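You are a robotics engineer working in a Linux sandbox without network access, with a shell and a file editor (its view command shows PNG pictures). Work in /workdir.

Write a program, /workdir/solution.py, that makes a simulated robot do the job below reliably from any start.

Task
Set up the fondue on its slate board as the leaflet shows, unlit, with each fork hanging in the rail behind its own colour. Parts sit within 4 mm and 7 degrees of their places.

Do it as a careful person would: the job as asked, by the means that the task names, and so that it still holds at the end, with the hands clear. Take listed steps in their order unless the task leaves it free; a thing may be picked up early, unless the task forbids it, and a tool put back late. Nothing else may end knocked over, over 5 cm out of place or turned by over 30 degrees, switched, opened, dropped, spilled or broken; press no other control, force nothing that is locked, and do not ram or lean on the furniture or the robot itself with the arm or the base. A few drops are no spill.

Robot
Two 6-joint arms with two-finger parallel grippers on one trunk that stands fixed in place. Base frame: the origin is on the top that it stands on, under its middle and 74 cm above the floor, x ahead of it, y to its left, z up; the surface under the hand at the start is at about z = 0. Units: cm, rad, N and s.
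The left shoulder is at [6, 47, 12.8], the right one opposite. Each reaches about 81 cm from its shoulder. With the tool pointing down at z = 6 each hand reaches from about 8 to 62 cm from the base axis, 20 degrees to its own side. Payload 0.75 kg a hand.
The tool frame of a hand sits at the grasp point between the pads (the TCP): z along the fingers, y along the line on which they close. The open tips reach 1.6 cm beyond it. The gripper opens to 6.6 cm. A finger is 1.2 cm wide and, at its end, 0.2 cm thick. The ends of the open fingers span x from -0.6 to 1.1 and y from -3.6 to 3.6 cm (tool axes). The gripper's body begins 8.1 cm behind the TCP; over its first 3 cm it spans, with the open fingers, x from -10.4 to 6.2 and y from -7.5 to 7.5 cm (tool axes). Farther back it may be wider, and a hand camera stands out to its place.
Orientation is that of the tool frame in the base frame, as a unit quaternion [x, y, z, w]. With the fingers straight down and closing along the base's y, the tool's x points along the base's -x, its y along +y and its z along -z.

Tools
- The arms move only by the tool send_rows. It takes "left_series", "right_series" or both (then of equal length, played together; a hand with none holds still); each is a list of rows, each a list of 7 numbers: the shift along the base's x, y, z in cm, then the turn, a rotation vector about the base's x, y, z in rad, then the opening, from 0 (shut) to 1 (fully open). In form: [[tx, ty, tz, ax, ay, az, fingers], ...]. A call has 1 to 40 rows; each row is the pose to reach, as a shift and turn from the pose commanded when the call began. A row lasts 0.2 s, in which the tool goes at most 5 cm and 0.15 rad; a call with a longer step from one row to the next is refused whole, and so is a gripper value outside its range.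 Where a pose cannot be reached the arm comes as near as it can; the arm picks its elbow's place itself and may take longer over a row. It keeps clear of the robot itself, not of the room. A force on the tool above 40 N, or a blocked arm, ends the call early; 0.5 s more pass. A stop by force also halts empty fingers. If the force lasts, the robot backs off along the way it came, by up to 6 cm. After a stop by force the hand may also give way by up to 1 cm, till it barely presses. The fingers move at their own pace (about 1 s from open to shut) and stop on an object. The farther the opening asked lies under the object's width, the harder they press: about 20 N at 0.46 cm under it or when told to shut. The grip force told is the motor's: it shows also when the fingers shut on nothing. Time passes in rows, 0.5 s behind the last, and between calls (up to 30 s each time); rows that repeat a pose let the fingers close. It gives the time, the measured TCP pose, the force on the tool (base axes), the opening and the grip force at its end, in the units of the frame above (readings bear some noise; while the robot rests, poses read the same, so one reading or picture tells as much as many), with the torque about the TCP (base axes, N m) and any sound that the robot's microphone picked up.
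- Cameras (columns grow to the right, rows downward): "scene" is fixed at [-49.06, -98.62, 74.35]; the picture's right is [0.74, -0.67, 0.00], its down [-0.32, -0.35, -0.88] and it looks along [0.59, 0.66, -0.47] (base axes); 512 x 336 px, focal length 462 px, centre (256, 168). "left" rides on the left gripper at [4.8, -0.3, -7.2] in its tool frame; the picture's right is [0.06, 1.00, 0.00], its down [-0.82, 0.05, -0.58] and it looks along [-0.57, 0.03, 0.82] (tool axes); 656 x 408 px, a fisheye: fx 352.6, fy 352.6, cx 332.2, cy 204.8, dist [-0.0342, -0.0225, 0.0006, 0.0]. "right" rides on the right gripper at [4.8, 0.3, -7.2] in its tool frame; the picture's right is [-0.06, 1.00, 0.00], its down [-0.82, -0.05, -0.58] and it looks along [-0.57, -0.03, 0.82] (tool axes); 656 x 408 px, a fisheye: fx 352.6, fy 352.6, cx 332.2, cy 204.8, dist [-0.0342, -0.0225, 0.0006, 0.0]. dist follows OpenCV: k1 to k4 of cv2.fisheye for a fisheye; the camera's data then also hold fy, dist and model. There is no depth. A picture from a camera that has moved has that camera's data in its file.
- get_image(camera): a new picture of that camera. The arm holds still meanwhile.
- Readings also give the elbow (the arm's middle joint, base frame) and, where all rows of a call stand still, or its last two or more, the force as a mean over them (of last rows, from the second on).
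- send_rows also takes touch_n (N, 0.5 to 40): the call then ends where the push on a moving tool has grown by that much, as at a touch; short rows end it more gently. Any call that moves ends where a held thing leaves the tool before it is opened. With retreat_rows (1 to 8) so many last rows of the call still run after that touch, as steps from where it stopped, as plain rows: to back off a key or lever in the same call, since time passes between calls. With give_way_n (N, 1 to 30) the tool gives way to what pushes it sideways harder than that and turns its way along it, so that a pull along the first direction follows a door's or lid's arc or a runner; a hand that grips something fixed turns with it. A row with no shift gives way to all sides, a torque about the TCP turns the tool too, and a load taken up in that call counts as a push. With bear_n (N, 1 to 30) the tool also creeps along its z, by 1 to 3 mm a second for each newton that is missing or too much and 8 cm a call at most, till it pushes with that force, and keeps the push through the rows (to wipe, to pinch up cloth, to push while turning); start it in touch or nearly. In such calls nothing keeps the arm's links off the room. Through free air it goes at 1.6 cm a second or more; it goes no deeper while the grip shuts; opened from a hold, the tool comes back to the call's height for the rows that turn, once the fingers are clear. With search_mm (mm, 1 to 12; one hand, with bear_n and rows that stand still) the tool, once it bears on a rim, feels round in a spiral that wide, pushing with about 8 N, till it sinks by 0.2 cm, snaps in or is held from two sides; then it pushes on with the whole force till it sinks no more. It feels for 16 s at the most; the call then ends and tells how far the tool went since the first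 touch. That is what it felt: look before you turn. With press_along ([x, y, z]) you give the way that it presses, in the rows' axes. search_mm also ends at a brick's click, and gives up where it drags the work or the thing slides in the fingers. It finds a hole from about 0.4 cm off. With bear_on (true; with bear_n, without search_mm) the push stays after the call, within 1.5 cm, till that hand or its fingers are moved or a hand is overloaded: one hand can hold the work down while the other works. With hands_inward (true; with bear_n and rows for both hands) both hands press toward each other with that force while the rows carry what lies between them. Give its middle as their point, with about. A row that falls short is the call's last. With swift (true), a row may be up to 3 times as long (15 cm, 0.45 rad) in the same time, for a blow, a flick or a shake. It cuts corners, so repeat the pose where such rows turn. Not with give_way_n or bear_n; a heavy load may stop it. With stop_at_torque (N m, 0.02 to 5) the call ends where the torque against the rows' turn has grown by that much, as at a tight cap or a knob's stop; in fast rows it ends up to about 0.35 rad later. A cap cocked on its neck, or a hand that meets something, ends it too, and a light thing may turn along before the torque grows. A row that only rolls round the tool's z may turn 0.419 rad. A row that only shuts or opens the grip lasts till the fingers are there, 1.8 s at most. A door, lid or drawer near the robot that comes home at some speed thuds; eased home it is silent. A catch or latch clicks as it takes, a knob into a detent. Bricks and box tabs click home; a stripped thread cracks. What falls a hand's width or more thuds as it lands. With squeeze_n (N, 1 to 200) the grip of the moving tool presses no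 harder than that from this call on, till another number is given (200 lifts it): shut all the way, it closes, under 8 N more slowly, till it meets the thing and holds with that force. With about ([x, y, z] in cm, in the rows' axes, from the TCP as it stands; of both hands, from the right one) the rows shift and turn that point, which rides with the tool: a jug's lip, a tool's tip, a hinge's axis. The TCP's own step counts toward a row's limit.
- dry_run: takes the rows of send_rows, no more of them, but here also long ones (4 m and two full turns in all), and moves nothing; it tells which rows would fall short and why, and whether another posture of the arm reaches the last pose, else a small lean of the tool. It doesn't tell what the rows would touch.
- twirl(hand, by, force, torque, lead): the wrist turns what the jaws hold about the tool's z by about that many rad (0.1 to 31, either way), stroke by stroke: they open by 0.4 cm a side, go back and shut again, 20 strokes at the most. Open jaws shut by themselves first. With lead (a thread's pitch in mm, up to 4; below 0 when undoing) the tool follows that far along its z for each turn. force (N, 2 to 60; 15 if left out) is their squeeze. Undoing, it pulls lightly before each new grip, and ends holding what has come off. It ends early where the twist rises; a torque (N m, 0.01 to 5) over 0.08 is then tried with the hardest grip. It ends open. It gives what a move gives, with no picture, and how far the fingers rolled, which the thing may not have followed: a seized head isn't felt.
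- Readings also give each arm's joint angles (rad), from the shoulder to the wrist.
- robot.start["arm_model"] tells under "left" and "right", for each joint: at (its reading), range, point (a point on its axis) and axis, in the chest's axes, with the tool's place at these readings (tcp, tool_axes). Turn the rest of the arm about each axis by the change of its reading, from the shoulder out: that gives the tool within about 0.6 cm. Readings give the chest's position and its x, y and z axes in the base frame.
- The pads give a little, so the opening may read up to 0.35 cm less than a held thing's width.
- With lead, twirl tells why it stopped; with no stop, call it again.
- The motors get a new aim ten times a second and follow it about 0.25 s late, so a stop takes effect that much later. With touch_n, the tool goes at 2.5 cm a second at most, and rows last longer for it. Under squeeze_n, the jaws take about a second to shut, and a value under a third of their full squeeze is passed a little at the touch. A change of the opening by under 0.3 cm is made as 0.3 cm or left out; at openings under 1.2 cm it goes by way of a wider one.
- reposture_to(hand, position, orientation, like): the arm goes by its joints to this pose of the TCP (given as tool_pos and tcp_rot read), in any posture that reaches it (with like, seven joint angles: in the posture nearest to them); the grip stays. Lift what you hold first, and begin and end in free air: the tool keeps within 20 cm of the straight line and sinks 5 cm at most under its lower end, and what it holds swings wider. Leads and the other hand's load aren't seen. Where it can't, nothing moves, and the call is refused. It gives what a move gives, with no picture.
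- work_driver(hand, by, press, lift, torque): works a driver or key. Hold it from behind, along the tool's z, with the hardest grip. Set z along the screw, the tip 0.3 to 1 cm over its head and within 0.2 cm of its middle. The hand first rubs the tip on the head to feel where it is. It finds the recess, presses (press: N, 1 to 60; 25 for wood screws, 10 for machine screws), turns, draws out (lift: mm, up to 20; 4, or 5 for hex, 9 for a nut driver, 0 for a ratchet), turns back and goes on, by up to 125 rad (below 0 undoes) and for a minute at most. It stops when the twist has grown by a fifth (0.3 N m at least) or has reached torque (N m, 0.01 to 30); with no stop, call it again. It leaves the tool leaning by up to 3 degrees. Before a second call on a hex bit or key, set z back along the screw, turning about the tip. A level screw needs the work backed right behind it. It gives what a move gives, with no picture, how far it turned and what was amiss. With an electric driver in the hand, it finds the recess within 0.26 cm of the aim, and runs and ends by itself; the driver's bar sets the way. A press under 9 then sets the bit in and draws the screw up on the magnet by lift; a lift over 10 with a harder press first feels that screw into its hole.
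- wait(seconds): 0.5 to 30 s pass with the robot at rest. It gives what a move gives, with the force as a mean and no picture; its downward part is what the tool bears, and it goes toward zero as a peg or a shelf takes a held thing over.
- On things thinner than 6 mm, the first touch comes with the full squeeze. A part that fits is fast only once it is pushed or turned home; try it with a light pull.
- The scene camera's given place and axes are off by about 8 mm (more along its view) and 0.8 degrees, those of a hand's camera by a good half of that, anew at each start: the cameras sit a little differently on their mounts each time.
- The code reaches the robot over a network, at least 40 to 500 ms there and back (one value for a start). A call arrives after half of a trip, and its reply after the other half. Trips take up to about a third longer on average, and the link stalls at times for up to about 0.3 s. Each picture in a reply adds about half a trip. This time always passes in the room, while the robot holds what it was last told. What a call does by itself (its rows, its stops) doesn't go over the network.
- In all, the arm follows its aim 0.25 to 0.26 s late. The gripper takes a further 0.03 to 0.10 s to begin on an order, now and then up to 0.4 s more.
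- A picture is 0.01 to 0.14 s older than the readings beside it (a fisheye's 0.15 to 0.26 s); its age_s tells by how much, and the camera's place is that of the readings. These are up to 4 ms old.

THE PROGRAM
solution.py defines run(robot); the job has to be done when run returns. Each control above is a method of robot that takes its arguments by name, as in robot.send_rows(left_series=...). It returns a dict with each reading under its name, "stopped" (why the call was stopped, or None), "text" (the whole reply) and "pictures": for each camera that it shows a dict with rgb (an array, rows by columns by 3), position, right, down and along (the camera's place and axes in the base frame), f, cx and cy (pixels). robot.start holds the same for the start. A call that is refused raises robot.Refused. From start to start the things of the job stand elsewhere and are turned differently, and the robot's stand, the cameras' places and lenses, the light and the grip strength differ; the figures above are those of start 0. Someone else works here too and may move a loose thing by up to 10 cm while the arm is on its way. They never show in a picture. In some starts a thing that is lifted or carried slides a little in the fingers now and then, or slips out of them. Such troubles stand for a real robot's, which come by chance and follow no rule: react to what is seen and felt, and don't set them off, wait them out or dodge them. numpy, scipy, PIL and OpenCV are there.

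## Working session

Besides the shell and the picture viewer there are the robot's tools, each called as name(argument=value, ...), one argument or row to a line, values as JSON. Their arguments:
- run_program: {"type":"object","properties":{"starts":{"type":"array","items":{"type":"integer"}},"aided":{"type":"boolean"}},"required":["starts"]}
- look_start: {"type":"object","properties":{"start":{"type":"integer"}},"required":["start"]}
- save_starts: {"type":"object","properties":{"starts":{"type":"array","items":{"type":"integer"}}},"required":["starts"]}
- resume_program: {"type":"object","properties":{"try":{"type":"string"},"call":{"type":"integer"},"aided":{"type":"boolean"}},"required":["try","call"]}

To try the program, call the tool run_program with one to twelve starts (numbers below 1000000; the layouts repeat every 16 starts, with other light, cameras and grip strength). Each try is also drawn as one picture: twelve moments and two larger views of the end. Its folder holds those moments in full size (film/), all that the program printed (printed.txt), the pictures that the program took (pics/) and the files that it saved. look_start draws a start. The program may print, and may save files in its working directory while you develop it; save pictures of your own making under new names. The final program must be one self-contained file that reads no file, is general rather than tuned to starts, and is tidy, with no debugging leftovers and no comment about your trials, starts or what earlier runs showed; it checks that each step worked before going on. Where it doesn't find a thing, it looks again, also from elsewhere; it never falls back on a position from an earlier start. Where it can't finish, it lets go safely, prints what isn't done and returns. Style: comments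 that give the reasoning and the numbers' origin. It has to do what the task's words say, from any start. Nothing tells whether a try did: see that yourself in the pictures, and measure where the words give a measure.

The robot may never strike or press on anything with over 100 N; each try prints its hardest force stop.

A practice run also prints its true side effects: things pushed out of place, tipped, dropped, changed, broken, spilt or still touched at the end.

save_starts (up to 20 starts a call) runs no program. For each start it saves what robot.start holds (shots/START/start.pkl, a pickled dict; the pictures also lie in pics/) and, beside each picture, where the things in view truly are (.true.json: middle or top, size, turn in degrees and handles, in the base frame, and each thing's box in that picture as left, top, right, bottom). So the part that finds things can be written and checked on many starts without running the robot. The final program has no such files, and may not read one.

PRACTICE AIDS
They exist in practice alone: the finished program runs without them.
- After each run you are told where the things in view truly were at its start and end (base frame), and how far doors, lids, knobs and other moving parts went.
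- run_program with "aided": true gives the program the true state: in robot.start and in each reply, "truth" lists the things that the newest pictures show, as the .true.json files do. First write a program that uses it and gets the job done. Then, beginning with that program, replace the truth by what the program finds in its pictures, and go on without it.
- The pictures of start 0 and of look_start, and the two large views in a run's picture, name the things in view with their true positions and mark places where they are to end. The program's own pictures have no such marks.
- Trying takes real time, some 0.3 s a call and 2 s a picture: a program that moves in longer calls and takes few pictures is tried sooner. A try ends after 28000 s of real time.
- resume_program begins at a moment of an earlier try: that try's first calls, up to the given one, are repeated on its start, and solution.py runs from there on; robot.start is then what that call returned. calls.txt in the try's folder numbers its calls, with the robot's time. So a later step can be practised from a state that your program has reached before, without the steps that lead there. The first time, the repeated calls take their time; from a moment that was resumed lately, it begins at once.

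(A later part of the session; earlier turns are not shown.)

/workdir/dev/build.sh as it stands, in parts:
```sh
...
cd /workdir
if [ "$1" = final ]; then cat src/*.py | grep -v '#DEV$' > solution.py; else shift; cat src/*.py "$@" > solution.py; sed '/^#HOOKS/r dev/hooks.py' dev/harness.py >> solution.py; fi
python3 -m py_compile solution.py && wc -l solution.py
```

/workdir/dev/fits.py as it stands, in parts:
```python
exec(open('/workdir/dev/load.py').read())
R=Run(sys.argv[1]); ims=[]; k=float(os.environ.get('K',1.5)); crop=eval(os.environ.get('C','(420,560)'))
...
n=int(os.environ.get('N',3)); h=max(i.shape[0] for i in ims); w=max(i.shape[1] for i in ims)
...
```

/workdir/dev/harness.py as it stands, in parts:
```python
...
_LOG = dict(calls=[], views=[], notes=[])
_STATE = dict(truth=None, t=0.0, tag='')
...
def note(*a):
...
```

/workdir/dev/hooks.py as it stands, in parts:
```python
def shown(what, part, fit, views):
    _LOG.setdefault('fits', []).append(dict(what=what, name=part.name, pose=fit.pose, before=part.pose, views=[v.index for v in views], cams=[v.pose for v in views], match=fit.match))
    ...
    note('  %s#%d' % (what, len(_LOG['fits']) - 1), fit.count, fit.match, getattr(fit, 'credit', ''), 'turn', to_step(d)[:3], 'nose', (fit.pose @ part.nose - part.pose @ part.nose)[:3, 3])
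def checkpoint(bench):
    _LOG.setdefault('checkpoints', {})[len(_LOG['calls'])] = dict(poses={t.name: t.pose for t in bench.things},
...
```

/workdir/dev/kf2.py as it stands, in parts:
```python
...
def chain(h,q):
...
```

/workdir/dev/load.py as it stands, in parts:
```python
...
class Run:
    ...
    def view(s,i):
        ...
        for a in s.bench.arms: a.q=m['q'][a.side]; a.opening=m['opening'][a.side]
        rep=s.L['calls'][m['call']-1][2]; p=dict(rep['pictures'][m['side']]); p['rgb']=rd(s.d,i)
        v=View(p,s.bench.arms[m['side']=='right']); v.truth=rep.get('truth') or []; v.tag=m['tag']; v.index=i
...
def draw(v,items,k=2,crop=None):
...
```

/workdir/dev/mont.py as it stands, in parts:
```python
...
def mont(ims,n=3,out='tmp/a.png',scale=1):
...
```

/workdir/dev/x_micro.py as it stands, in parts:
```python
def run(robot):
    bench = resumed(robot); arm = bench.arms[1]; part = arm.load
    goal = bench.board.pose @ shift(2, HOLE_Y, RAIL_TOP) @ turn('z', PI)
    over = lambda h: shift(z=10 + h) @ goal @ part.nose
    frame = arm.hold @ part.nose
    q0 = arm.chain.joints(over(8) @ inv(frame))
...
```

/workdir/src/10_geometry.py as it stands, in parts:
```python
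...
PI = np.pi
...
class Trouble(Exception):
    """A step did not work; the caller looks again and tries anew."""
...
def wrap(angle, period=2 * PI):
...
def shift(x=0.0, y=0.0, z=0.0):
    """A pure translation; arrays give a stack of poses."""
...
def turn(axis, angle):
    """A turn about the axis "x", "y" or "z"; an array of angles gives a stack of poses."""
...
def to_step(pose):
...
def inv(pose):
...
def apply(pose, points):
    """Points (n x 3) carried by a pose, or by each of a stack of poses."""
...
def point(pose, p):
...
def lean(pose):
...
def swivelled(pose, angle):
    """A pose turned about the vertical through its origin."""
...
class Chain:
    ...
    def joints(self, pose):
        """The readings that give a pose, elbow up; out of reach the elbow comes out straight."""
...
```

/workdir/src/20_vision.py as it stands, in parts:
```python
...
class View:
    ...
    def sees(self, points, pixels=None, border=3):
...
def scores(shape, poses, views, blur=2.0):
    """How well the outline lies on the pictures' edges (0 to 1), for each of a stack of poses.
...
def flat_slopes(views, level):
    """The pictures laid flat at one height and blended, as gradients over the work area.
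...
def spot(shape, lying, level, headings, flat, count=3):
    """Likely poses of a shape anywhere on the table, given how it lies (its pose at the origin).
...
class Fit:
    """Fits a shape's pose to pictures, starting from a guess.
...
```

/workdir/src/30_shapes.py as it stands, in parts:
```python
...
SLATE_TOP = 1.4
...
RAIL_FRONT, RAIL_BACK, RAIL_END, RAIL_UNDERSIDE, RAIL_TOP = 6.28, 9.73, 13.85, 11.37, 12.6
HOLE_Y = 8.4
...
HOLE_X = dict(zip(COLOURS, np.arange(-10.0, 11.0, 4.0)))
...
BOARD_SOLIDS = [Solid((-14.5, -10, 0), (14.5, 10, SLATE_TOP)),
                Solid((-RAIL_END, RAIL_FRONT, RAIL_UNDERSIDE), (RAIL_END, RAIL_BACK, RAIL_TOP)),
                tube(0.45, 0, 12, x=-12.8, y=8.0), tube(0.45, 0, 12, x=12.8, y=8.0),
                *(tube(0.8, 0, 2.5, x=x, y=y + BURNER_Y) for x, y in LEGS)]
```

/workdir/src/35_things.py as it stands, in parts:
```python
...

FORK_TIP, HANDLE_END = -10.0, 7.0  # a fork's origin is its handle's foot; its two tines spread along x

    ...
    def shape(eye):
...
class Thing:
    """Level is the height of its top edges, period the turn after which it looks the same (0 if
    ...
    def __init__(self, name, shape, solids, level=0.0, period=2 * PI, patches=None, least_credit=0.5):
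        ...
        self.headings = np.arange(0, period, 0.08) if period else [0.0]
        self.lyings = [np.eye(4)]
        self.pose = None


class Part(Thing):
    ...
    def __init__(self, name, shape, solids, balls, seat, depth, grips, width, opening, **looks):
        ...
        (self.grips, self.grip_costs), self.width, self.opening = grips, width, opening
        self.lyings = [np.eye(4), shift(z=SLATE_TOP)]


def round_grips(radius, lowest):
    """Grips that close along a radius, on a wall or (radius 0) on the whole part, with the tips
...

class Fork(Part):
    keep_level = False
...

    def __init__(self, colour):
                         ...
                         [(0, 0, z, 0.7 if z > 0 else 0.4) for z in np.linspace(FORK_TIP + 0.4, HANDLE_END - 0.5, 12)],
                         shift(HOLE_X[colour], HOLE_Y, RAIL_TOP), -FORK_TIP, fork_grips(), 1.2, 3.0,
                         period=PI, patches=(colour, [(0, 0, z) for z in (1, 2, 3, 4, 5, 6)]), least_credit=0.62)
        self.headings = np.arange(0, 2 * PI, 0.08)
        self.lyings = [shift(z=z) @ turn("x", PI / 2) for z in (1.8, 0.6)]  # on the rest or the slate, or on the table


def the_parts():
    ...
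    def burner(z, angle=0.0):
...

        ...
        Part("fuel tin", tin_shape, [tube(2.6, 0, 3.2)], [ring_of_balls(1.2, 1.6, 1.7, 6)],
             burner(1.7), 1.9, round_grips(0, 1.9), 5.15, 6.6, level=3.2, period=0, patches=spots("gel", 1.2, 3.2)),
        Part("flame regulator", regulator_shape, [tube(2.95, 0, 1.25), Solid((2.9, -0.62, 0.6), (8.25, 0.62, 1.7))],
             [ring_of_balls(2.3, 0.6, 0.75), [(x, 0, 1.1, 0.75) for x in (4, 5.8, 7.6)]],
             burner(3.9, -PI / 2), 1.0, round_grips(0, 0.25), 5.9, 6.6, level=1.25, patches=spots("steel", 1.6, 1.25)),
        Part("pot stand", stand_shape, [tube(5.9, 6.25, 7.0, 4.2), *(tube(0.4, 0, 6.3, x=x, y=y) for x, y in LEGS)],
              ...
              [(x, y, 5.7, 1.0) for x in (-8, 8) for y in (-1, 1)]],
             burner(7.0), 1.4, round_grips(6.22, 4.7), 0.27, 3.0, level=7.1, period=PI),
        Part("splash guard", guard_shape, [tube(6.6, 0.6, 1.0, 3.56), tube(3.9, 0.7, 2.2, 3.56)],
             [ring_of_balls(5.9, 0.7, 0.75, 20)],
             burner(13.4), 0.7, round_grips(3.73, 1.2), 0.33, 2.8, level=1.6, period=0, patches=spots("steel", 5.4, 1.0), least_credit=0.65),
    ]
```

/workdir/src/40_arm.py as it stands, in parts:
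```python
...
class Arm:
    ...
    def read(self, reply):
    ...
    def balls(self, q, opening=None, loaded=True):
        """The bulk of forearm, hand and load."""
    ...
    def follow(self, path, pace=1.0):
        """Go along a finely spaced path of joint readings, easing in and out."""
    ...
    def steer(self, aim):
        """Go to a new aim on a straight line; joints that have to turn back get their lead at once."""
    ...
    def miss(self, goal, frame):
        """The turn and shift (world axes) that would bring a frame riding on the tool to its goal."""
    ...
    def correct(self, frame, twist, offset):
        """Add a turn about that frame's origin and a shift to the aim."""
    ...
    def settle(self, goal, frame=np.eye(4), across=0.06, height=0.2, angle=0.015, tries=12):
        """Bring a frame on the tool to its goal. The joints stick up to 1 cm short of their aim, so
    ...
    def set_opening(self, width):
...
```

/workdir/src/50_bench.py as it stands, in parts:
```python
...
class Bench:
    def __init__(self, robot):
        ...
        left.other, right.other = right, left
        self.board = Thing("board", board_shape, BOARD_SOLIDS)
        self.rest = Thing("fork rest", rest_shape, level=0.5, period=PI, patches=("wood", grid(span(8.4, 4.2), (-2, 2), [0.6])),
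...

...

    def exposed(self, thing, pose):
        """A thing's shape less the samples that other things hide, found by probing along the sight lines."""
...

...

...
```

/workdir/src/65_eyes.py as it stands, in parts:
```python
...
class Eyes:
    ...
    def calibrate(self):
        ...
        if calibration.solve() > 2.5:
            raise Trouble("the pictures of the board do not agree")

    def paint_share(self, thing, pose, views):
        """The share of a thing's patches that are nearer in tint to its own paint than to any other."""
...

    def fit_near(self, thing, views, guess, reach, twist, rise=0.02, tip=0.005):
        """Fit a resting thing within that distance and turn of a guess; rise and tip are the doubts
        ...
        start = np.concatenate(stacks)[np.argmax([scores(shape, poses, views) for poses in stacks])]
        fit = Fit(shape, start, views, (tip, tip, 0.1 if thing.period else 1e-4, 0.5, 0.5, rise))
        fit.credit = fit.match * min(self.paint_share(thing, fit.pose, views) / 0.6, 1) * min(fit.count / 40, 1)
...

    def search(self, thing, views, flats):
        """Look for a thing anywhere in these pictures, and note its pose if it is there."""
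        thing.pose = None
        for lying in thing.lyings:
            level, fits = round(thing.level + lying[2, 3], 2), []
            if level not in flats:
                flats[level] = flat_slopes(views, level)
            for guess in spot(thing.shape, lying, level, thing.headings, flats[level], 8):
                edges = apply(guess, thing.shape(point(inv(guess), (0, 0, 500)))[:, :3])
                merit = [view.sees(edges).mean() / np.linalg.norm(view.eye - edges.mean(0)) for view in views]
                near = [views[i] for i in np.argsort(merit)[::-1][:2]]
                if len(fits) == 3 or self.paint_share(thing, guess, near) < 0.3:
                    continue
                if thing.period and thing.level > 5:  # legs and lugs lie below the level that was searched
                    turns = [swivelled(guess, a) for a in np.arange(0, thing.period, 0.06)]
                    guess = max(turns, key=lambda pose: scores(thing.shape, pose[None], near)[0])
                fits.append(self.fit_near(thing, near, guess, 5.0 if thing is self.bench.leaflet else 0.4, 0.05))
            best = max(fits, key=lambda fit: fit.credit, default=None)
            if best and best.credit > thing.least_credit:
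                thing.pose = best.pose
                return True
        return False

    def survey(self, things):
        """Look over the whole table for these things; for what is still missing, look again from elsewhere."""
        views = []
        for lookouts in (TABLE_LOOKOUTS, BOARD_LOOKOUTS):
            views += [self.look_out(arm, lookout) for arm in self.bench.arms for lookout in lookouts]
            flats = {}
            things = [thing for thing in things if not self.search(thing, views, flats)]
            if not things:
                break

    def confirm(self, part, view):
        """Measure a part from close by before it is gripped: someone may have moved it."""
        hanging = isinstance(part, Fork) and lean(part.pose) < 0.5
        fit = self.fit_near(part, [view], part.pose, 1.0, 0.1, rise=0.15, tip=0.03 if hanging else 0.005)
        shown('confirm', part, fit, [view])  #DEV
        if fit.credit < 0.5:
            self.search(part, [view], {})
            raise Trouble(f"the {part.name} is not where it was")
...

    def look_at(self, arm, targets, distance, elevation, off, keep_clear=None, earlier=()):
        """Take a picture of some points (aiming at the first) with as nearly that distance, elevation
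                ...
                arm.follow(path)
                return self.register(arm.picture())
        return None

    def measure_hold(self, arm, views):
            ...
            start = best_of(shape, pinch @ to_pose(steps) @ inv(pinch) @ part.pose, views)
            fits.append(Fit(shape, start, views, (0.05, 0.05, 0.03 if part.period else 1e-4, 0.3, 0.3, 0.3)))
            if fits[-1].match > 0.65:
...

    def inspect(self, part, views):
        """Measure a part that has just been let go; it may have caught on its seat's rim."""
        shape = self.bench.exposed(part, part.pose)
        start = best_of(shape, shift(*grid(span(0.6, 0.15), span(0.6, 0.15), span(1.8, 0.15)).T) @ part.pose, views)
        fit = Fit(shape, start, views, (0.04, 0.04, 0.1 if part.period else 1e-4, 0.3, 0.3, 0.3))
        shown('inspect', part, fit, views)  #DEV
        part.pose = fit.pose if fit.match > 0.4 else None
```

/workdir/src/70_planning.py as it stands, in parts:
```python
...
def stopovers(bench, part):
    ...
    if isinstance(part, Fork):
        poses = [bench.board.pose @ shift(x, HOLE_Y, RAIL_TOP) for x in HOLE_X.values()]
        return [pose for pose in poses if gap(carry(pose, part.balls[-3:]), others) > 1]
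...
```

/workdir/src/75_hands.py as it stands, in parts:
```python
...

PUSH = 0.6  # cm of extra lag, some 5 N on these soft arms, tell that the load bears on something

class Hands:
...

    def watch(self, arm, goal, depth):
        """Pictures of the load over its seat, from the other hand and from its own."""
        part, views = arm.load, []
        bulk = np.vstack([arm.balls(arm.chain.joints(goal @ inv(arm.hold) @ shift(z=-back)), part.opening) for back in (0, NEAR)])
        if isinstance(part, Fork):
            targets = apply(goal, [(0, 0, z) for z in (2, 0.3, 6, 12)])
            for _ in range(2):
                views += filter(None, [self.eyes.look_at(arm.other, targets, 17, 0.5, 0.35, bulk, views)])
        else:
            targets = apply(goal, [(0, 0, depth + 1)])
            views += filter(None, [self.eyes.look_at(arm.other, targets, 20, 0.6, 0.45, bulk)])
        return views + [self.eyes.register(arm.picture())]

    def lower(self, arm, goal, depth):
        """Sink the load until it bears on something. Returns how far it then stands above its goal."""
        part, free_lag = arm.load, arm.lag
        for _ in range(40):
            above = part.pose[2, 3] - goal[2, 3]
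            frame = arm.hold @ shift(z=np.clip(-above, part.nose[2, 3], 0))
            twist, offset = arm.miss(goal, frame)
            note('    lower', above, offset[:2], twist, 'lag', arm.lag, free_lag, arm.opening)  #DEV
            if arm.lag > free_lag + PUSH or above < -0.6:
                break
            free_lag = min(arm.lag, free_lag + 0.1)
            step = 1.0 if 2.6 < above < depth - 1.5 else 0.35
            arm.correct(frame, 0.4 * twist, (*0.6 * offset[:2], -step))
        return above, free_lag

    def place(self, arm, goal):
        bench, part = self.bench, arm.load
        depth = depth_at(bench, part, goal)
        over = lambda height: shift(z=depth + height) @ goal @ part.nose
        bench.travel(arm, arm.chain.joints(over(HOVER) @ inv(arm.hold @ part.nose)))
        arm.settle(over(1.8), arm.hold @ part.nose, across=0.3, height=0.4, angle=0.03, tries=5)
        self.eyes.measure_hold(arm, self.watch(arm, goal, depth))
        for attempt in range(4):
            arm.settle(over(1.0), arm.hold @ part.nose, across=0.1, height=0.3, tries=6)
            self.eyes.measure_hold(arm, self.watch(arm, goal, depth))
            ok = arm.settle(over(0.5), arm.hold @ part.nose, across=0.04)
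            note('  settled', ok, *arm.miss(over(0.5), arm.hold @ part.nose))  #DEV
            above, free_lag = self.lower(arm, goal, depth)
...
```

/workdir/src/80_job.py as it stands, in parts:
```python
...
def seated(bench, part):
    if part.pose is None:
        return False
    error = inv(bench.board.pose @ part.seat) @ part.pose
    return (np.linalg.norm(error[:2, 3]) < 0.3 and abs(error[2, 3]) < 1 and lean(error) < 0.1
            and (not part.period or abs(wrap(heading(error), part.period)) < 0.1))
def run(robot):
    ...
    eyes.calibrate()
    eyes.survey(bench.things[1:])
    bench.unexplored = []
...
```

```bash
cd /workdir; grep -v " lower \|at grip\|closed\|lifted\|confirm\|settled" $(ls -d runs/013*)/notes.txt | cut -c1-130 | head -90
```

```text
[0 v-1 0s] MOVE red fork right 5.798 tilt 90.0 0.0 [2.0, 8.4, 12.6]
[23 v2 210s]   register 121 0.983 [0.001, -0.0, -0.001, -0.025, -0.016, -0.105]
[26 v3 214s]   register 331 0.888 [0.0, 0.0, -0.002, -0.042, 0.007, -0.037]
[28 v4 215s]   register 0 0.0 [0.0, 0.0, 0.0, 0.0, -0.0, 0.0]
[28 v4 215s]   hold#2 192 0.734  turn [0.004, 0.01, 0.047] nose [0.169, 0.125, 0.262]
[34 v5 222s]   register 119 0.933 [-0.0, -0.002, 0.001, 0.091, 0.096, -0.028]
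[37 v6 227s]   register 332 0.886 [0.001, 0.001, 0.0, -0.077, 0.066, -0.026]
[39 v7 228s]   register 0 0.0 [0.0, 0.0, 0.0, 0.0, -0.0, 0.0]
[39 v7 228s]   hold#3 186 0.656  turn [0.009, -0.004, -0.04] nose [-0.005, 0.12, -0.083]
[59 v9 245s]   register 120 0.933 [-0.0, -0.001, 0.001, 0.063, 0.062, -0.033]
[62 v10 250s]   register 333 0.877 [0.0, 0.001, -0.001, -0.056, -0.007, -0.045]
[64 v11 251s]   register 0 0.0 [0.0, 0.0, 0.0, 0.0, -0.0, 0.0]
[64 v11 251s]   hold#4 192 0.75  turn [0.001, -0.0, 0.015] nose [0.017, 0.014, 0.145]
[99 v13 278s]   register 292 0.887 [-0.0, 0.001, -0.001, -0.05, -0.013, -0.043]
[101 v14 279s]   register 11 0.818 [-0.0, 0.002, -0.002, 0.196, 0.024, -0.033]
[101 v14 279s]   inspect#5 154 0.909  turn [0.011, 0.012, 0.001] nose [0.032, -0.033, -0.013]
[101 v14 279s]   placed [0.006, -0.005, 0.004, -0.083, -0.143, 0.077]
[101 v14 279s] MOVE red fork left 1.952 tilt 80.0 0.0 [-10.0, 8.4, 12.6]
[134 v17 318s]   register 86 0.942 [-0.001, 0.001, -0.002, 0.177, 0.116, -0.102]
[137 v18 322s]   register 233 0.876 [-0.001, -0.001, -0.001, 0.093, 0.117, -0.009]
[139 v19 323s]   register 0 0.0 [0.0, 0.0, 0.0, 0.0, -0.0, 0.0]
[139 v19 323s]   hold#8 181 0.785  turn [-0.004, -0.004, 0.011] nose [-0.528, -0.042, -0.234]
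[145 v20 328s]   register 186 0.892 [-0.001, -0.001, -0.001, 0.128, 0.165, -0.01]
[148 v21 331s]   register 130 0.846 [0.003, 0.003, -0.002, 0.146, 0.051, -0.165]
[150 v22 332s]   register 0 0.0 [0.0, 0.0, 0.0, 0.0, -0.0, 0.0]
[150 v22 332s]   hold#9 187 0.679  turn [0.022, 0.001, 0.018] nose [0.049, 0.248, 0.025]
[162 v24 342s]   register 102 0.922 [-0.0, 0.001, -0.002, 0.167, 0.086, -0.074]
[165 v25 346s]   register 262 0.878 [-0.0, 0.0, -0.0, 0.07, 0.135, -0.015]
[167 v26 346s]   register 0 0.0 [0.0, 0.0, 0.0, 0.0, -0.0, 0.0]
[167 v26 346s]   hold#10 188 0.755  turn [0.004, -0.002, -0.018] nose [0.0, 0.06, -0.015]
[180 v28 358s]   register 104 0.942 [-0.001, 0.002, -0.002, 0.164, 0.11, -0.085]
[183 v29 362s]   register 174 0.902 [-0.001, -0.001, -0.002, 0.118, 0.219, 0.018]
[185 v30 363s]   register 0 0.0 [0.0, 0.0, 0.0, 0.0, -0.0, 0.0]
[185 v30 363s]   hold#11 188 0.803  turn [-0.01, -0.016, 0.015] nose [0.103, -0.147, 0.014]
[229 v32 398s]   register 52 0.962 [-0.0, -0.001, -0.0, 0.06, -0.01, 0.003]
[231 v33 398s]   register 168 0.887 [-0.001, -0.001, -0.002, 0.136, 0.197, -0.011]
[231 v33 398s]   inspect#12 158 0.861  turn [0.007, 0.002, -0.058] nose [-0.035, 0.092, 0.02]
[231 v33 398s]   placed [-0.001, -0.002, -0.059, 0.031, -0.04, 0.122]
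[231 v33 398s] MOVE yellow fork right 6.618 tilt 90.0 0.0 [2.0, 8.4, 12.6]
[255 v36 435s]   register 71 1.0 [0.001, 0.001, -0.001, -0.063, -0.021, -0.105]
[258 v37 439s]   register 324 0.877 [0.001, -0.001, 0.0, -0.044, 0.065, -0.023]
[260 v38 440s]   register 0 0.0 [0.0, 0.0, 0.0, 0.0, -0.0, 0.0]
[260 v38 440s]   hold#15 198 0.712  turn [0.021, 0.002, -0.033] nose [0.13, 0.291, 0.192]
[266 v39 446s]   register 68 1.0 [0.001, 0.001, -0.0, -0.028, -0.031, -0.125]
[269 v40 451s]   register 319 0.875 [0.001, 0.001, -0.001, -0.078, 0.022, -0.069]
[271 v41 452s]   register 0 0.0 [0.0, 0.0, 0.0, 0.0, -0.0, 0.0]
[271 v41 452s]   hold#16 214 0.748  turn [-0.013, -0.0, 0.01] nose [-0.037, -0.152, -0.049]
[309 v43 482s]   register 285 0.884 [0.0, 0.0, -0.001, -0.071, 0.019, -0.06]
[311 v44 483s]   register 12 0.833 [-0.001, 0.002, -0.002, 0.188, 0.062, -0.034]
[311 v44 483s]   inspect#17 154 0.877  turn [0.003, -0.002, -0.112] nose [0.184, -0.149, -0.086]
[311 v44 483s]   placed [-0.002, 0.003, -0.113, -0.199, -0.255, -0.088]
[311 v44 483s] MOVE yellow fork left 2.875 tilt 90.0 0.0 [-6.0, 8.4, 12.6]
[346 v47 522s]   register 98 0.959 [0.001, 0.001, 0.0, 0.201, 0.024, -0.195]
[349 v48 526s]   register 302 0.864 [-0.002, 0.0, -0.001, 0.074, 0.071, -0.013]
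[351 v49 527s]   register 0 0.0 [0.0, 0.0, 0.0, 0.0, -0.0, 0.0]
[351 v49 527s]   hold#20 184 0.658  turn [0.01, -0.005, -0.028] nose [-0.634, 0.143, 0.194]
[356 v50 533s]   register 93 0.914 [0.001, 0.0, 0.0, 0.234, 0.018, -0.208]
[359 v51 537s]   register 212 0.825 [-0.0, -0.002, -0.005, 0.036, 0.267, 0.03]
[361 v52 538s]   register 0 0.0 [0.0, 0.0, 0.0, 0.0, -0.0, 0.0]
[361 v52 538s]   hold#21 198 0.758  turn [-0.002, -0.005, -0.001] nose [-0.208, -0.001, -0.015]
[400 v54 568s]   register 11 0.909 [0.001, 0.001, -0.0, 0.078, -0.06, 0.024]
[402 v55 569s]   register 204 0.789 [-0.0, -0.002, -0.005, 0.042, 0.269, 0.026]
[402 v55 569s]   inspect#22 165 0.921  turn [-0.002, -0.007, -0.069] nose [-0.126, -0.083, 0.109]
[402 v55 569s]   placed [-0.009, 0.006, -0.066, -0.106, 0.157, 0.129]
[402 v55 569s] MOVE green fork right 4.375 tilt 90.0 0.0 [-2.0, 8.4, 12.6]
[428 v58 608s]   register 236 0.843 [-0.0, 0.001, -0.001, -0.051, -0.021, -0.156]
[431 v59 611s]   register 177 0.881 [-0.001, -0.001, 0.0, 0.057, 0.055, -0.026]
[433 v60 612s]   register 0 0.0 [0.0, 0.0, 0.0, 0.0, -0.0, 0.0]
[433 v60 612s]   hold#25 251 0.717  turn [0.01, -0.003, -0.054] nose [-0.179, 0.207, 0.062]
[438 v61 615s]   register 176 0.898 [-0.001, -0.001, 0.0, 0.048, 0.051, -0.019]
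[441 v62 619s]   register 341 0.856 [0.0, 0.001, -0.001, -0.042, 0.005, -0.117]
[443 v63 620s]   register 0 0.0 [0.0, 0.0, 0.0, 0.0, -0.0, 0.0]
[443 v63 620s]   hold#26 235 0.719  turn [0.005, 0.002, 0.009] nose [0.013, 0.091, 0.005]
[454 v65 628s]   register 341 0.85 [-0.0, 0.0, -0.001, -0.036, 0.007, -0.12]
[457 v66 632s]   register 176 0.898 [0.0, -0.002, 0.0, 0.103, 0.095, -0.01]
[459 v67 633s]   register 0 0.0 [0.0, 0.0, 0.0, 0.0, -0.0, 0.0]
[459 v67 633s]   hold#27 235 0.715  turn [0.005, 0.0, 0.006] nose [-0.019, 0.041, -0.001]
[498 v69 664s]   register 159 0.874 [0.001, -0.002, 0.0, 0.089, 0.093, -0.008]
[500 v70 664s]   register 36 0.889 [-0.0, -0.0, -0.005, 0.122, -0.013, -0.016]
[500 v70 664s]   inspect#28 115 0.922  turn [-0.002, 0.005, 0.059] nose [-0.077, -0.204, -0.116]
[500 v70 664s]   placed [0.001, -0.001, 0.057, -0.144, 0.048, -0.004]
[500 v70 664s] MOVE blue fork right 3.583 tilt 90.0 0.0 [2.0, 8.4, 12.6]
[524 v73 700s]   register 191 0.88 [0.0, 0.001, -0.001, -0.108, -0.023, -0.113]
[527 v74 704s]   register 138 0.848 [0.0, -0.001, -0.0, -0.012, 0.007, -0.135]
[529 v75 705s]   register 0 0.0 [0.0, 0.0, 0.0, 0.0, -0.0, 0.0]
[529 v75 705s]   hold#31 238 0.706  turn [0.0, 0.005, -0.028] nose [-0.226, 0.025, 0.058]
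[536 v76 710s]   register 134 0.828 [0.0, -0.001, -0.0, -0.003, -0.002, -0.141]
[539 v77 714s]   register 303 0.868 [-0.0, 0.001, -0.004, -0.007, -0.103, -0.089]
[541 v78 715s]   register 0 0.0 [0.0, 0.0, 0.0, 0.0, -0.0, 0.0]
[541 v78 715s]   hold#32 243 0.765  turn [0.004, -0.0, 0.04] nose [0.035, 0.072, 0.013]
```

```bash
cd /workdir && cat > dev/low.py <<'EOF'
import re,sys
seq=[]; on=len(sys.argv)<3
for l in open(sys.argv[1]+'/notes.txt'):
    on=on or sys.argv[2] in l
    if not on: continue
    m=re.match(r'\[(\d+) .*lower (\S+) (\[.*?\])',l)
    if m: seq.append((int(m[1]),float(m[2]),m[3]))
    else:
        if seq: print('   ',seq[0][0],[round(s[1],2) for s in seq[-7:]],seq[min(1,len(seq)-1)][2],seq[-1][2])
        seq=[]
        if re.search('MOVE|TROUBLE|placed|closed|hold',l): print(l.strip().split('] ',1)[1][:90])
EOF
python3 dev/low.py runs/013_start0 "MOVE purple"; grep -l "Sink the load until it bears" -r /tmp/bash_jobs.* 2>/dev/null | head
```

```text
MOVE purple fork right 2.386 tilt 90.0 0.0 [10.0, 8.4, 12.6]
  closed 1.09 [-0.0, -0.003, -0.001] [0.124, -0.005, 0.187]
  hold#42 208 0.736  turn [-0.011, -0.005, -0.002] nose [0.026, -0.149, 0.088]
  hold#43 187 0.759  turn [0.001, -0.007, 0.043] nose [0.104, 0.043, 0.026]
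    716 [10.44, 10.09] [0.111, 0.098] [0.111, 0.098]
  hold#44 200 0.7  turn [0.008, 0.008, -0.013] nose [-0.134, 0.117, 0.006]
    740 [10.46, 9.95] [0.06, -0.034] [0.06, -0.034]
  hold#45 226 0.761  turn [0.0, 0.0, -0.01] nose [-0.028, -0.016, -0.037]
    766 [10.34, 10.37] [-0.118, -0.033] [-0.118, -0.033]
  hold#46 183 0.71  turn [-0.018, -0.024, 0.06] nose [0.394, -0.222, -0.02]
    784 [10.53, 10.24, 9.87, 9.86, 9.85] [0.056, -0.033] [-0.119, -0.115]
  placed None
TROUBLE neither hand can take the purple fork to its place
TROUBLE neither hand can take the purple fork to its place
MOVE burner holder left 1.417 tilt 0.0 0.0 [0.0, -2.2, 1.4]
  closed 5.81 [0.0, 0.002, 0.002] [0.021, -0.028, -0.043]
  hold#50 165 0.945  turn [0.006, -0.007, -0.0] nose [0.018, -0.027, 0.01]
  hold#51 166 0.886  turn [0.003, 0.001, -0.001] nose [0.064, 0.094, 0.006]
    878 [0.96, 0.59, 0.39, 0.34, 0.08, -0.06] [-0.004, 0.033] [-0.063, 0.111]
  placed [-0.025, 0.011, -0.0, 0.005, -0.088, -0.001]
MOVE fuel tin left 1.267 tilt 12.0 0.0 [0.0, -2.2, 1.7]
  closed 4.93 [0.003, 0.005, 0.0] [-0.063, 0.048, 0.041]
  hold#55 180 0.833  turn [0.013, 0.008, 0.0] nose [-0.008, 0.088, 0.083]
  hold#56 179 0.872  turn [-0.012, -0.007, 0.0] nose [0.017, -0.023, -0.007]
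    934 [1.16, 0.95, 0.56, 0.31, 0.11, 0.1, 0.09] [0.056, 0.006] [-0.119, 0.185]
  placed [0.028, 0.006, 0.0, -0.101, 0.129, 0.125]
MOVE flame regulator right 1.714 tilt 18.0 0.0 [0.0, -2.2, 3.9]
  closed 5.81 [-0.001, 0.001, 0.002] [0.036, -0.013, 0.035]
  hold#60 310 0.802  turn [0.009, -0.015, -0.02] nose [0.072, 0.059, -0.075]
  hold#61 308 0.819  turn [0.001, 0.001, -0.002] nose [-0.002, -0.027, 0.014]
    989 [1.05, 0.91, 0.7, 0.3, 0.14, 0.13, 0.03] [0.013, 0.063] [-0.171, -0.201]
  placed [-0.008, 0.006, -0.0, -0.073, -0.046, 0.153]
MOVE pot stand left 1.095 tilt 0.0 0.0 [0.0, -2.2, 1.4]
  closed 1.6 [-0.008, -0.002, -0.001] [-0.016, 0.014, 0.059]
  hold#65 219 0.89  turn [0.007, 0.006, 0.013] nose [-0.04, 0.088, 0.0]
  hold#66 220 0.818  turn [0.001, -0.006, 0.004] nose [0.032, 0.001, -0.02]
    1047 [0.84, 0.69, 0.52, 0.16, -0.01, -0.01, -0.1] [-0.023, 0.024] [-0.068, 0.157]
  placed [0.004, 0.009, 0.007, -0.108, 0.031, -0.07]
MOVE fondue pot left 1.165 tilt 12.0 0.0 [0.0, -2.2, 7.0]
  closed 0.34 [0.002, -0.005, -0.015] [-0.024, -0.315, 0.137]
  hold#70 207 0.454  turn [0.001, 0.026, -0.067] nose [-0.175, 0.109, -0.537]
  hold#71 206 0.558  turn [0.003, 0.0, -0.008] nose [0.019, 0.051, -0.04]
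    1106 [1.97, 1.29, 1.05, 0.81, 0.58, 0.58, 0.56] [0.021, -0.058] [-0.067, 0.051]
  placed [0.019, 0.017, 0.017, 0.067, -0.143, 0.839]
MOVE splash guard left 1.446 tilt 12.0 0.0 [0.0, -2.2, 13.4]
  closed 0.27 [0.003, 0.001, 0.0] [0.139, -0.019, 0.106]
  hold#75 171 0.836  turn [0.008, 0.01, -0.0] nose [-0.006, -0.067, -0.116]
  hold#76 173 0.798  turn [-0.004, -0.001, -0.0] nose [0.0, -0.015, -0.0]
    1161 [1.31, 1.01, 0.85] [0.061, -0.0] [0.061, 0.054]
  hold#77 173 0.809  turn [0.05, 0.006, 0.0] nose [0.006, 0.095, 0.032]
    1175 [1.33, 1.18, 0.8] [-0.052, 0.042] [0.028, 0.118]
  hold#78 175 0.834  turn [0.034, -0.006, 0.001] nose [0.005, 0.038, 0.044]
    1189 [1.19, 0.73, 0.67, 0.66] [0.005, 0.027] [0.031, 0.051]
  hold#79 175 0.834  turn [0.0, 0.003, 0.0] nose [-0.004, 0.018, 0.0]
    1203 [1.32, 0.95, 0.89, 0.88, 0.87] [0.059, -0.007] [-0.018, 0.215]
  placed [-0.005, 0.001, -0.001, 0.071, 0.145, 0.696]
```

```bash
cd /workdir && cat > dev/ed.py <<'EOF'
import glob
def path(n): return glob.glob(f'/workdir/src/{n}_*.py')[0] if isinstance(n,int) else '/workdir/'+n
def sub(n,a,b):
    f=path(n); s=open(f).read()
    if s.count(a)!=1: print('EDIT FAILED',n,s.count(a),a[:70]); return
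    open(f,'w').write(s.replace(a,b))
def between(n,a,b,new):
    f=path(n); s=open(f).read()
    if s.count(a)!=1 or b and b not in s[s.index(a)+1:]: print('EDIT FAILED',n,s.count(a),a[:70]); open('/workdir/tmp/failed.txt','w').write(new); return
    i=s.index(a); j=s.index(b,i+1) if b else len(s); open(f,'w').write(s[:i]+new+s[j:])
EOF
python3 - <<'EOF'
exec(open('/workdir/dev/ed.py').read())
sub(35,"FORK_TIP, HANDLE_END = -10.0, 7.0","FORK_TIP, HANDLE_END = -9.9, 7.0")
sub(35,"        self.lyings = [np.eye(4)]\n        self.pose = None\n","        self.lyings, self.niches = [np.eye(4)], []  # how it may lie anywhere, and its special places on the board\n        self.pose, self.lost = None, True\n")
sub(35,"        self.lyings = [np.eye(4), shift(z=SLATE_TOP)]\n","        self.lyings, self.niches = [np.eye(4), shift(z=SLATE_TOP)], [seat]\n        self.heading_doubt = 0.08 if self.period else 1e-4\n")
sub(35,"shift(HOLE_X[colour], HOLE_Y, RAIL_TOP), -FORK_TIP,","HANGING[colour], -FORK_TIP - 0.2,")
sub(35,"class Fork(Part):","HANGING = {colour: shift(x, HOLE_Y, RAIL_TOP + 0.2) for colour, x in HOLE_X.items()}  # the ferrule stands 2 mm proud\n\n\nclass Fork(Part):")
sub(35,"        self.headings = np.arange(0, 2 * PI, 0.08)\n","        self.heading_doubt = 0.01  # the pads square the handle better than pictures can tell\n        self.headings, self.niches = np.arange(0, 2 * PI, 0.08), list(HANGING.values())\n")
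sub(35,"burner(1.7), 1.9, round_grips(0, 1.9), 5.15","burner(1.8), 1.8, round_grips(0, 2.1), 5.1")
sub(35,"burner(3.9, -PI / 2), 1.0","burner(4.1, -PI / 2), 0.9")
sub(35,"burner(7.0), 1.4","burner(7.7), 0.7")
sub(35,"burner(13.4)","burner(14.1)")
sub(50,'Thing("board", board_shape, BOARD_SOLIDS)','Thing("board", board_shape, BOARD_SOLIDS, level=RAIL_TOP)')
sub(50,"    def exposed(self",'''    def put(self, thing, pose):
        """Note where a thing has been found. What is on the board moves with it."""
        if thing is self.board:
            for part in self.parts:
                if part.pose is not None and not self.holder(part) and (abs(point(inv(thing.pose), part.pose[:3, 3])[:2]) < (14.5, 10)).all():
                    part.pose = pose @ inv(thing.pose) @ part.pose
        thing.pose, thing.lost = pose, False

    def holder(self, part):
        return next((arm for arm in self.arms if arm.load is part), None)

    def exposed(self''')
between(65,"    def search(self","    def look_at(",'''    def search(self, thing, views, flats):
        """Look for a thing in its niches, then anywhere in these pictures, and note its pose if it is there."""
        for lying in [None, *thing.lyings]:
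            if lying is None:
                guesses = [self.bench.board.pose @ niche for niche in thing.niches]
            else:
                level = round(thing.level + lying[2, 3], 2)
                if level not in flats:
                    flats[level] = flat_slopes(views, level)
                guesses = spot(thing.shape, lying, level, thing.headings, flats[level], 8)
            fits = []
            for guess in guesses:
                edges = apply(guess, thing.shape(point(inv(guess), (0, 0, 500)))[:, :3])
                merit = [view.sees(edges).mean() / np.linalg.norm(view.eye - edges.mean(0)) for view in views]
                near = [views[i] for i in np.argsort(merit)[::-1][:2]]
                if len(fits) == 3 or self.paint_share(thing, guess, near) < 0.3:
                    continue
                if thing.period and 1 < thing.level < RAIL_TOP:  # handle, legs and lugs lie off the level that was searched
                    turns = [swivelled(guess, a) for a in np.arange(0, thing.period, 0.06)]
                    guess = max(turns, key=lambda pose: scores(thing.shape, pose[None], near)[0])
                fits.append(self.fit_near(thing, near, guess, 5.0 if thing is self.bench.leaflet else 0.4, 0.05))
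                fits[-1].views = near  #DEV
            best = max(fits, key=lambda fit: fit.credit, default=None)
            if best: shown('search ' + thing.name, thing, best, best.views, quiet=best.credit > thing.least_credit + 0.1 and len(_LOG['views']) < 40 and lying is not None or best.credit < thing.least_credit - 0.15)  #DEV
            if best and best.credit > thing.least_credit:
                return self.bench.put(thing, best.pose)

    def survey(self):
        """Look over the whole table for the things that are lost; for what stays so, look again from elsewhere."""
        views = []
        for lookouts in (TABLE_LOOKOUTS, BOARD_LOOKOUTS):
            lost, flats = [thing for thing in self.bench.things if thing.lost], {}
            if lost:
                views += [self.look_out(arm, lookout) for arm in self.bench.arms if not arm.load for lookout in lookouts]
            for thing in lost:
                self.search(thing, views, flats)

    def confirm(self, part, view):
        """Measure a part from close by before it is gripped: someone may have moved it."""
        if isinstance(part, Fork) and lean(part.pose) < 0.5:
            fit = self.fit_near(part, [view], part.pose, 0.3, 0.0, rise=0.1, tip=0.02, turning=0.01)
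        else:
            fit = self.fit_near(part, [view], part.pose, 1.0, 0.1, rise=0.05)
        shown('confirm', part, fit, [view])  #DEV
        if fit.credit < 0.5:
            part.lost = True
            raise Trouble(f"the {part.name} is not where it was")
        part.pose = fit.pose

    def register(self, view):
        """Correct a picture's pose by the board in it, which takes out the calibration's last
        millimetres. Returns a list with the picture, or an empty one if it shows too little of the board."""
        board = self.bench.board
        fit = Fit(self.bench.exposed(board, board.pose), board.pose, [view], (0.005,) * 3 + (0.2,) * 3)
        if fit.count >= 60 and (fit.match < 0.7 or np.linalg.norm((fit.pose - board.pose)[:3, 3]) > 0.4): shown('register', board, fit, [view])  #DEV
        if fit.count < 60:
            return []
        if fit.match < 0.5 or np.linalg.norm((fit.pose - board.pose)[:2, 3]) > 0.7:
            board.lost = True
            raise Trouble("the board is not where it was")
        view.place(board.pose @ inv(fit.pose) @ view.pose)
        return [view]

''')
sub(65,"rise=0.02, tip=0.005):","rise=0.02, tip=0.005, turning=0.1):")
sub(65,"(tip, tip, 0.1 if thing.period else 1e-4, 0.5, 0.5, rise)","(tip, tip, turning if thing.period else 1e-4, 0.5, 0.5, rise)")
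sub(65,"""                return self.register(arm.picture())
        return None""","""                return self.register(arm.picture())
        return []""")
sub(65,"""            raise Trouble("the pictures of the board do not agree")
""","""            raise Trouble("the pictures of the board do not agree")
        self.bench.board.lost = False
""")
sub(65,"""        part = arm.load
        shape, pinch""","""        part = arm.load
        if not views:
            raise Trouble(f"there is no clear view of the {part.name}")
        shape, pinch""")
sub(65,"(0.05, 0.05, 0.03 if part.period else 1e-4, 0.3, 0.3, 0.3)","(0.05, 0.05, part.heading_doubt, 0.3, 0.3, 0.3)")
between(65,"    def inspect(",None,'''    def inspect(self, part, views):
        """Measure a part that has been let go; it may have caught on its seat's rim."""
        fit = Fit(self.bench.exposed(part, part.pose), part.pose, views, (0.03, 0.03, part.heading_doubt, 0.2, 0.2, 0.2))
        shown('inspect', part, fit, views)  #DEV
        part.pose, part.lost = fit.pose, fit.match < 0.45


''')
sub(70,"[bench.board.pose @ shift(x, HOLE_Y, RAIL_TOP) for x in HOLE_X.values()]","[bench.board.pose @ niche for niche in part.niches]")
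between(75,"    def watch(",None,'''    def watch(self, arm, goal, depth):
        """Pictures of the load over its seat from two sides. A fork's tines are out of its own hand's sight."""
        part, eyes = arm.load, self.eyes
        bulk = np.vstack([arm.balls(arm.chain.joints(goal @ inv(arm.hold) @ shift(z=-back)), part.opening) for back in (0, NEAR)])
        if isinstance(part, Fork):
            targets = apply(goal, [(0, 0, z) for z in (2, 0.3, 6, 12)])
            views = eyes.look_at(arm.other, targets, 17, 0.55, 0.35, bulk)
            return views + eyes.look_at(arm.other, targets, 17, 0.55, 0.35, bulk, views)
        return eyes.look_at(arm.other, apply(goal, [(0, 0, depth + 1)]), 20, 0.6, 0.45, bulk) + eyes.register(arm.picture())

    def lower(self, arm, goal, depth):
        """Sink the load until it is home or bears on something, then take the push off again. The force
        readings drown in the joints' friction, so a touch is told by the steps that the load fails to follow."""
        part, owed = arm.load, 0.0
        free = arm.aim @ inv(arm.tool)
        for _ in range(50):
            above = part.pose[2, 3] - goal[2, 3]
            threading = 2.4 < above < depth - 1.6  # only a fork's thin shaft is in the hole
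            frame = arm.hold @ shift(z=np.clip(-above, max(part.nose[2, 3], -depth), 0))
            twist, offset = arm.miss(goal, frame)
            note('    lower', above, offset[:2], twist, 'lag', arm.lag, 'owed', owed, arm.opening)  #DEV
            if owed > (2.0 if threading else PUSH) or above < (0.2 if owed else 0.03):
                break
            step = 0.9 if threading else min(0.3, above + 0.05)
            arm.correct(frame, 0.4 * twist * (owed < 0.2), (*0.5 * offset[:2], -step))
            sunk = above - (part.pose[2, 3] - goal[2, 3])
            owed = owed + step - sunk if sunk < 0.4 * step else 0.0
            if not owed:
                free = arm.aim @ inv(arm.tool)
        if owed > 0.3:
            arm.steer(free @ arm.tool)
        return above

    def place(self, arm, goal):
        bench, part = self.bench, arm.load
        depth = depth_at(bench, part, goal)
        over = lambda height: shift(z=depth + height) @ goal @ part.nose
        bench.travel(arm, arm.chain.joints(over(HOVER) @ inv(arm.hold @ part.nose)))
        for attempt in range(8):
            arm.settle(over(1.2), arm.hold @ part.nose, across=0.2, height=0.4, angle=0.03, tries=5)
            before = part.pose @ part.nose
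            self.eyes.measure_hold(arm, self.watch(arm, goal, depth))
            if np.linalg.norm((part.pose @ part.nose - before)[:3, 3]) > 0.8:
                continue
            ok = arm.settle(over(0.35), arm.hold @ part.nose, across=0.05, height=0.15, tries=8)
            note('  settled', ok, *arm.miss(over(0.35), arm.hold @ part.nose))  #DEV
            above = self.lower(arm, goal, depth)
            note('  lowered', above, part.pose[2, 3] - goal[2, 3], truly(part))  #DEV
            if above < min(0.5 * depth, 1.8) or not depth:
                break
            arm.other.picture()  #DEV
            arm.glide(arm.tool, shift(z=depth + 1 - above) @ arm.tool, 1 + int(depth - above))
        else:
            raise Trouble(f"the {part.name} does not go in")
        arm.load = None
        arm.set_opening(part.opening)
        tool = arm.tool
        arm.glide(tool, tool @ shift(z=-NEAR), 4)
        arm.glide(tool @ shift(z=-NEAR), tool @ shift(z=-FAR), 1)
        self.eyes.inspect(part, [view for a in bench.arms for view in self.eyes.register(a.picture())])
        note('  placed', to_step(inv(goal) @ part.pose).round(2), truly(part))  #DEV


''')
sub(75,"PUSH = 0.6 ","PUSH = 0.7 ")
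sub(80,"    eyes.survey(bench.things[1:])","    eyes.survey()")
sub(80,"""                if part.pose is None:
                    eyes.survey([part])
                if part.pose is None:
""","""                eyes.survey()
                if part.lost or seated(bench, part):
""")
sub(80,"""    if part.pose is None:
        return False""","""    if part.lost:
        return False""")
between('dev/hooks.py',"def shown(","def checkpoint",'''def shown(what, part, fit, views, quiet=False):
    _LOG.setdefault('fits', []).append(dict(what=what, name=part.name, pose=fit.pose, before=part.pose, views=[v.index for v in views], cams=[v.pose for v in views], match=fit.match,
        poses={t.name: t.pose for t in _STATE['bench'].things}, board=_STATE['bench'].board.pose, credit=getattr(fit, 'credit', None), count=fit.count))
    before = fit.pose if part.pose is None else part.pose; nose = getattr(part, 'nose', np.eye(4))
    if not quiet: note('  %s#%d' % (what, len(_LOG['fits']) - 1), fit.count, round(fit.match, 2), round(getattr(fit, 'credit', 0), 2) or '', 'turn', to_step(fit.pose @ inv(before))[:3].round(2), 'nose', (fit.pose @ nose - before @ nose)[:3, 3].round(2))
_bench_init = Bench.__init__
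def _logged_bench(self, robot):
    _bench_init(self, robot); _STATE['bench'] = self
Bench.__init__ = _logged_bench
def truly(part):
    T = _STATE['truth'] or []
    B = [t for t in T if t['name'] == 'fondue board']; P = [t for t in T if t['name'] == ('fondue fork' if isinstance(part, Fork) else part.name)]
    if not B or not P or part.pose is None: return ''
    t = min(P, key=lambda t: np.linalg.norm(t['centre'] - part.pose[:3, 3])); b = shift(*B[0]['centre'][:2]) @ turn('z', np.radians(B[0]['yaw']))
    return 'TRUE %s %.0f' % (point(inv(b), t['centre']).round(2).tolist(), np.degrees(wrap(np.radians(t['yaw'] - B[0]['yaw']))))
''')
EOF
cat > dev/n.sh <<'EOF'
#!/bin/bash
# compact notes: n.sh RUNGLOB [extra pattern to drop]
for d in /workdir/runs/$1*; do echo "== $(basename $d)"; grep -v " lower \|at grip\|closed \|lifted\|confirm\|settled\|${2:-zzzz}" $d/notes.txt | sed -E 's/^\[([0-9]+) v-?[0-9]+ [0-9]+s\] +/\1 /; s/, / /g; s/-0\.0([] ])/0\1/g; s/0\.0([] ])/0\1/g; s/([[ -])0\./\1./g' | cut -c1-140; done
EOF
chmod +x dev/n.sh; export OMP_NUM_THREADS=1; K=1 C="(620,400)" N=2 python3 dev/fits.py runs/013_start0 68 69 71 72
```

```text
(no output)
```

View /workdir/tmp/a.png

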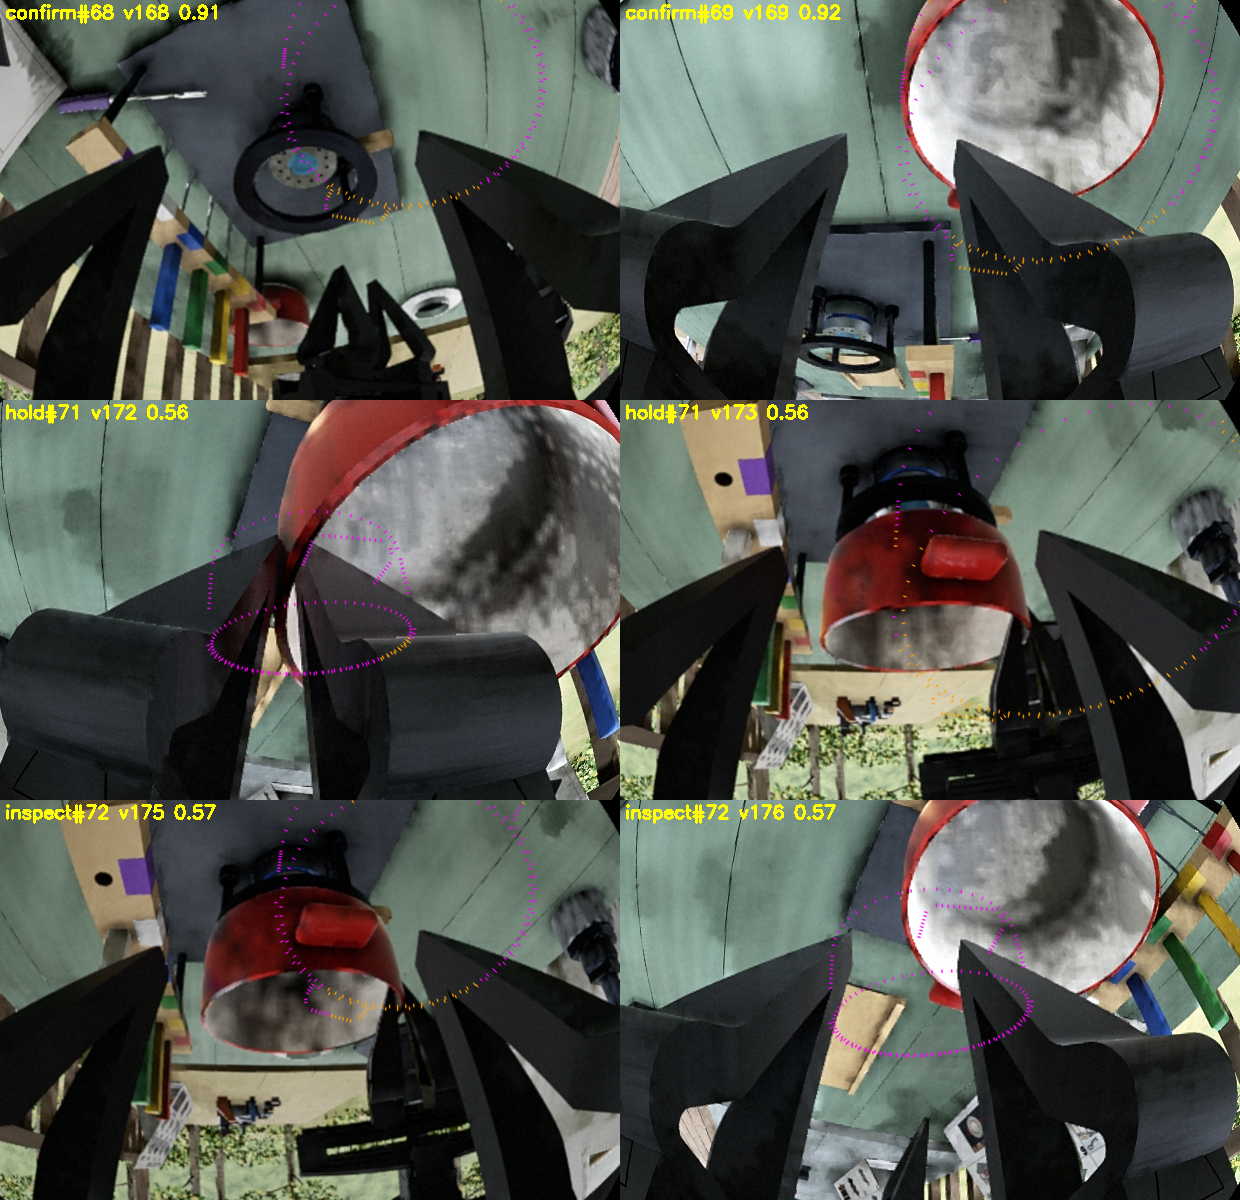

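```bash
cd /workdir && export OMP_NUM_THREADS=1; sed -i "s/p\['rgb'\]=rd(s.d,i)/p['rgb']=rd(s.d,i-len(s.V))/" dev/load.py; rm -f tmp/a.png; python3 - <<'EOF'
exec(open('/workdir/dev/load.py').read())
R=Run('runs/013_start0'); f=R.L['fits'][71]; out=[]
for i,c in zip(f['views'],f['cams']):
    v=R.view(i); v.place(c); out.append(draw(v,[(pot_shape,f['pose'])],2 if not out else 1,(620,400)))
    if len(out)==1:
        e=point(inv(f['pose']),v.eye); print(e, Fit(pot_shape,f['pose'],[v],(1e-4,)*6).match)
    else: print(Fit(pot_shape,f['pose'],[v],(1e-4,)*6).match)
mont(out,2)
EOF
```

```text
[20.2   5.09 14.15] 0.5301204819277109
0.6052631578947368
```

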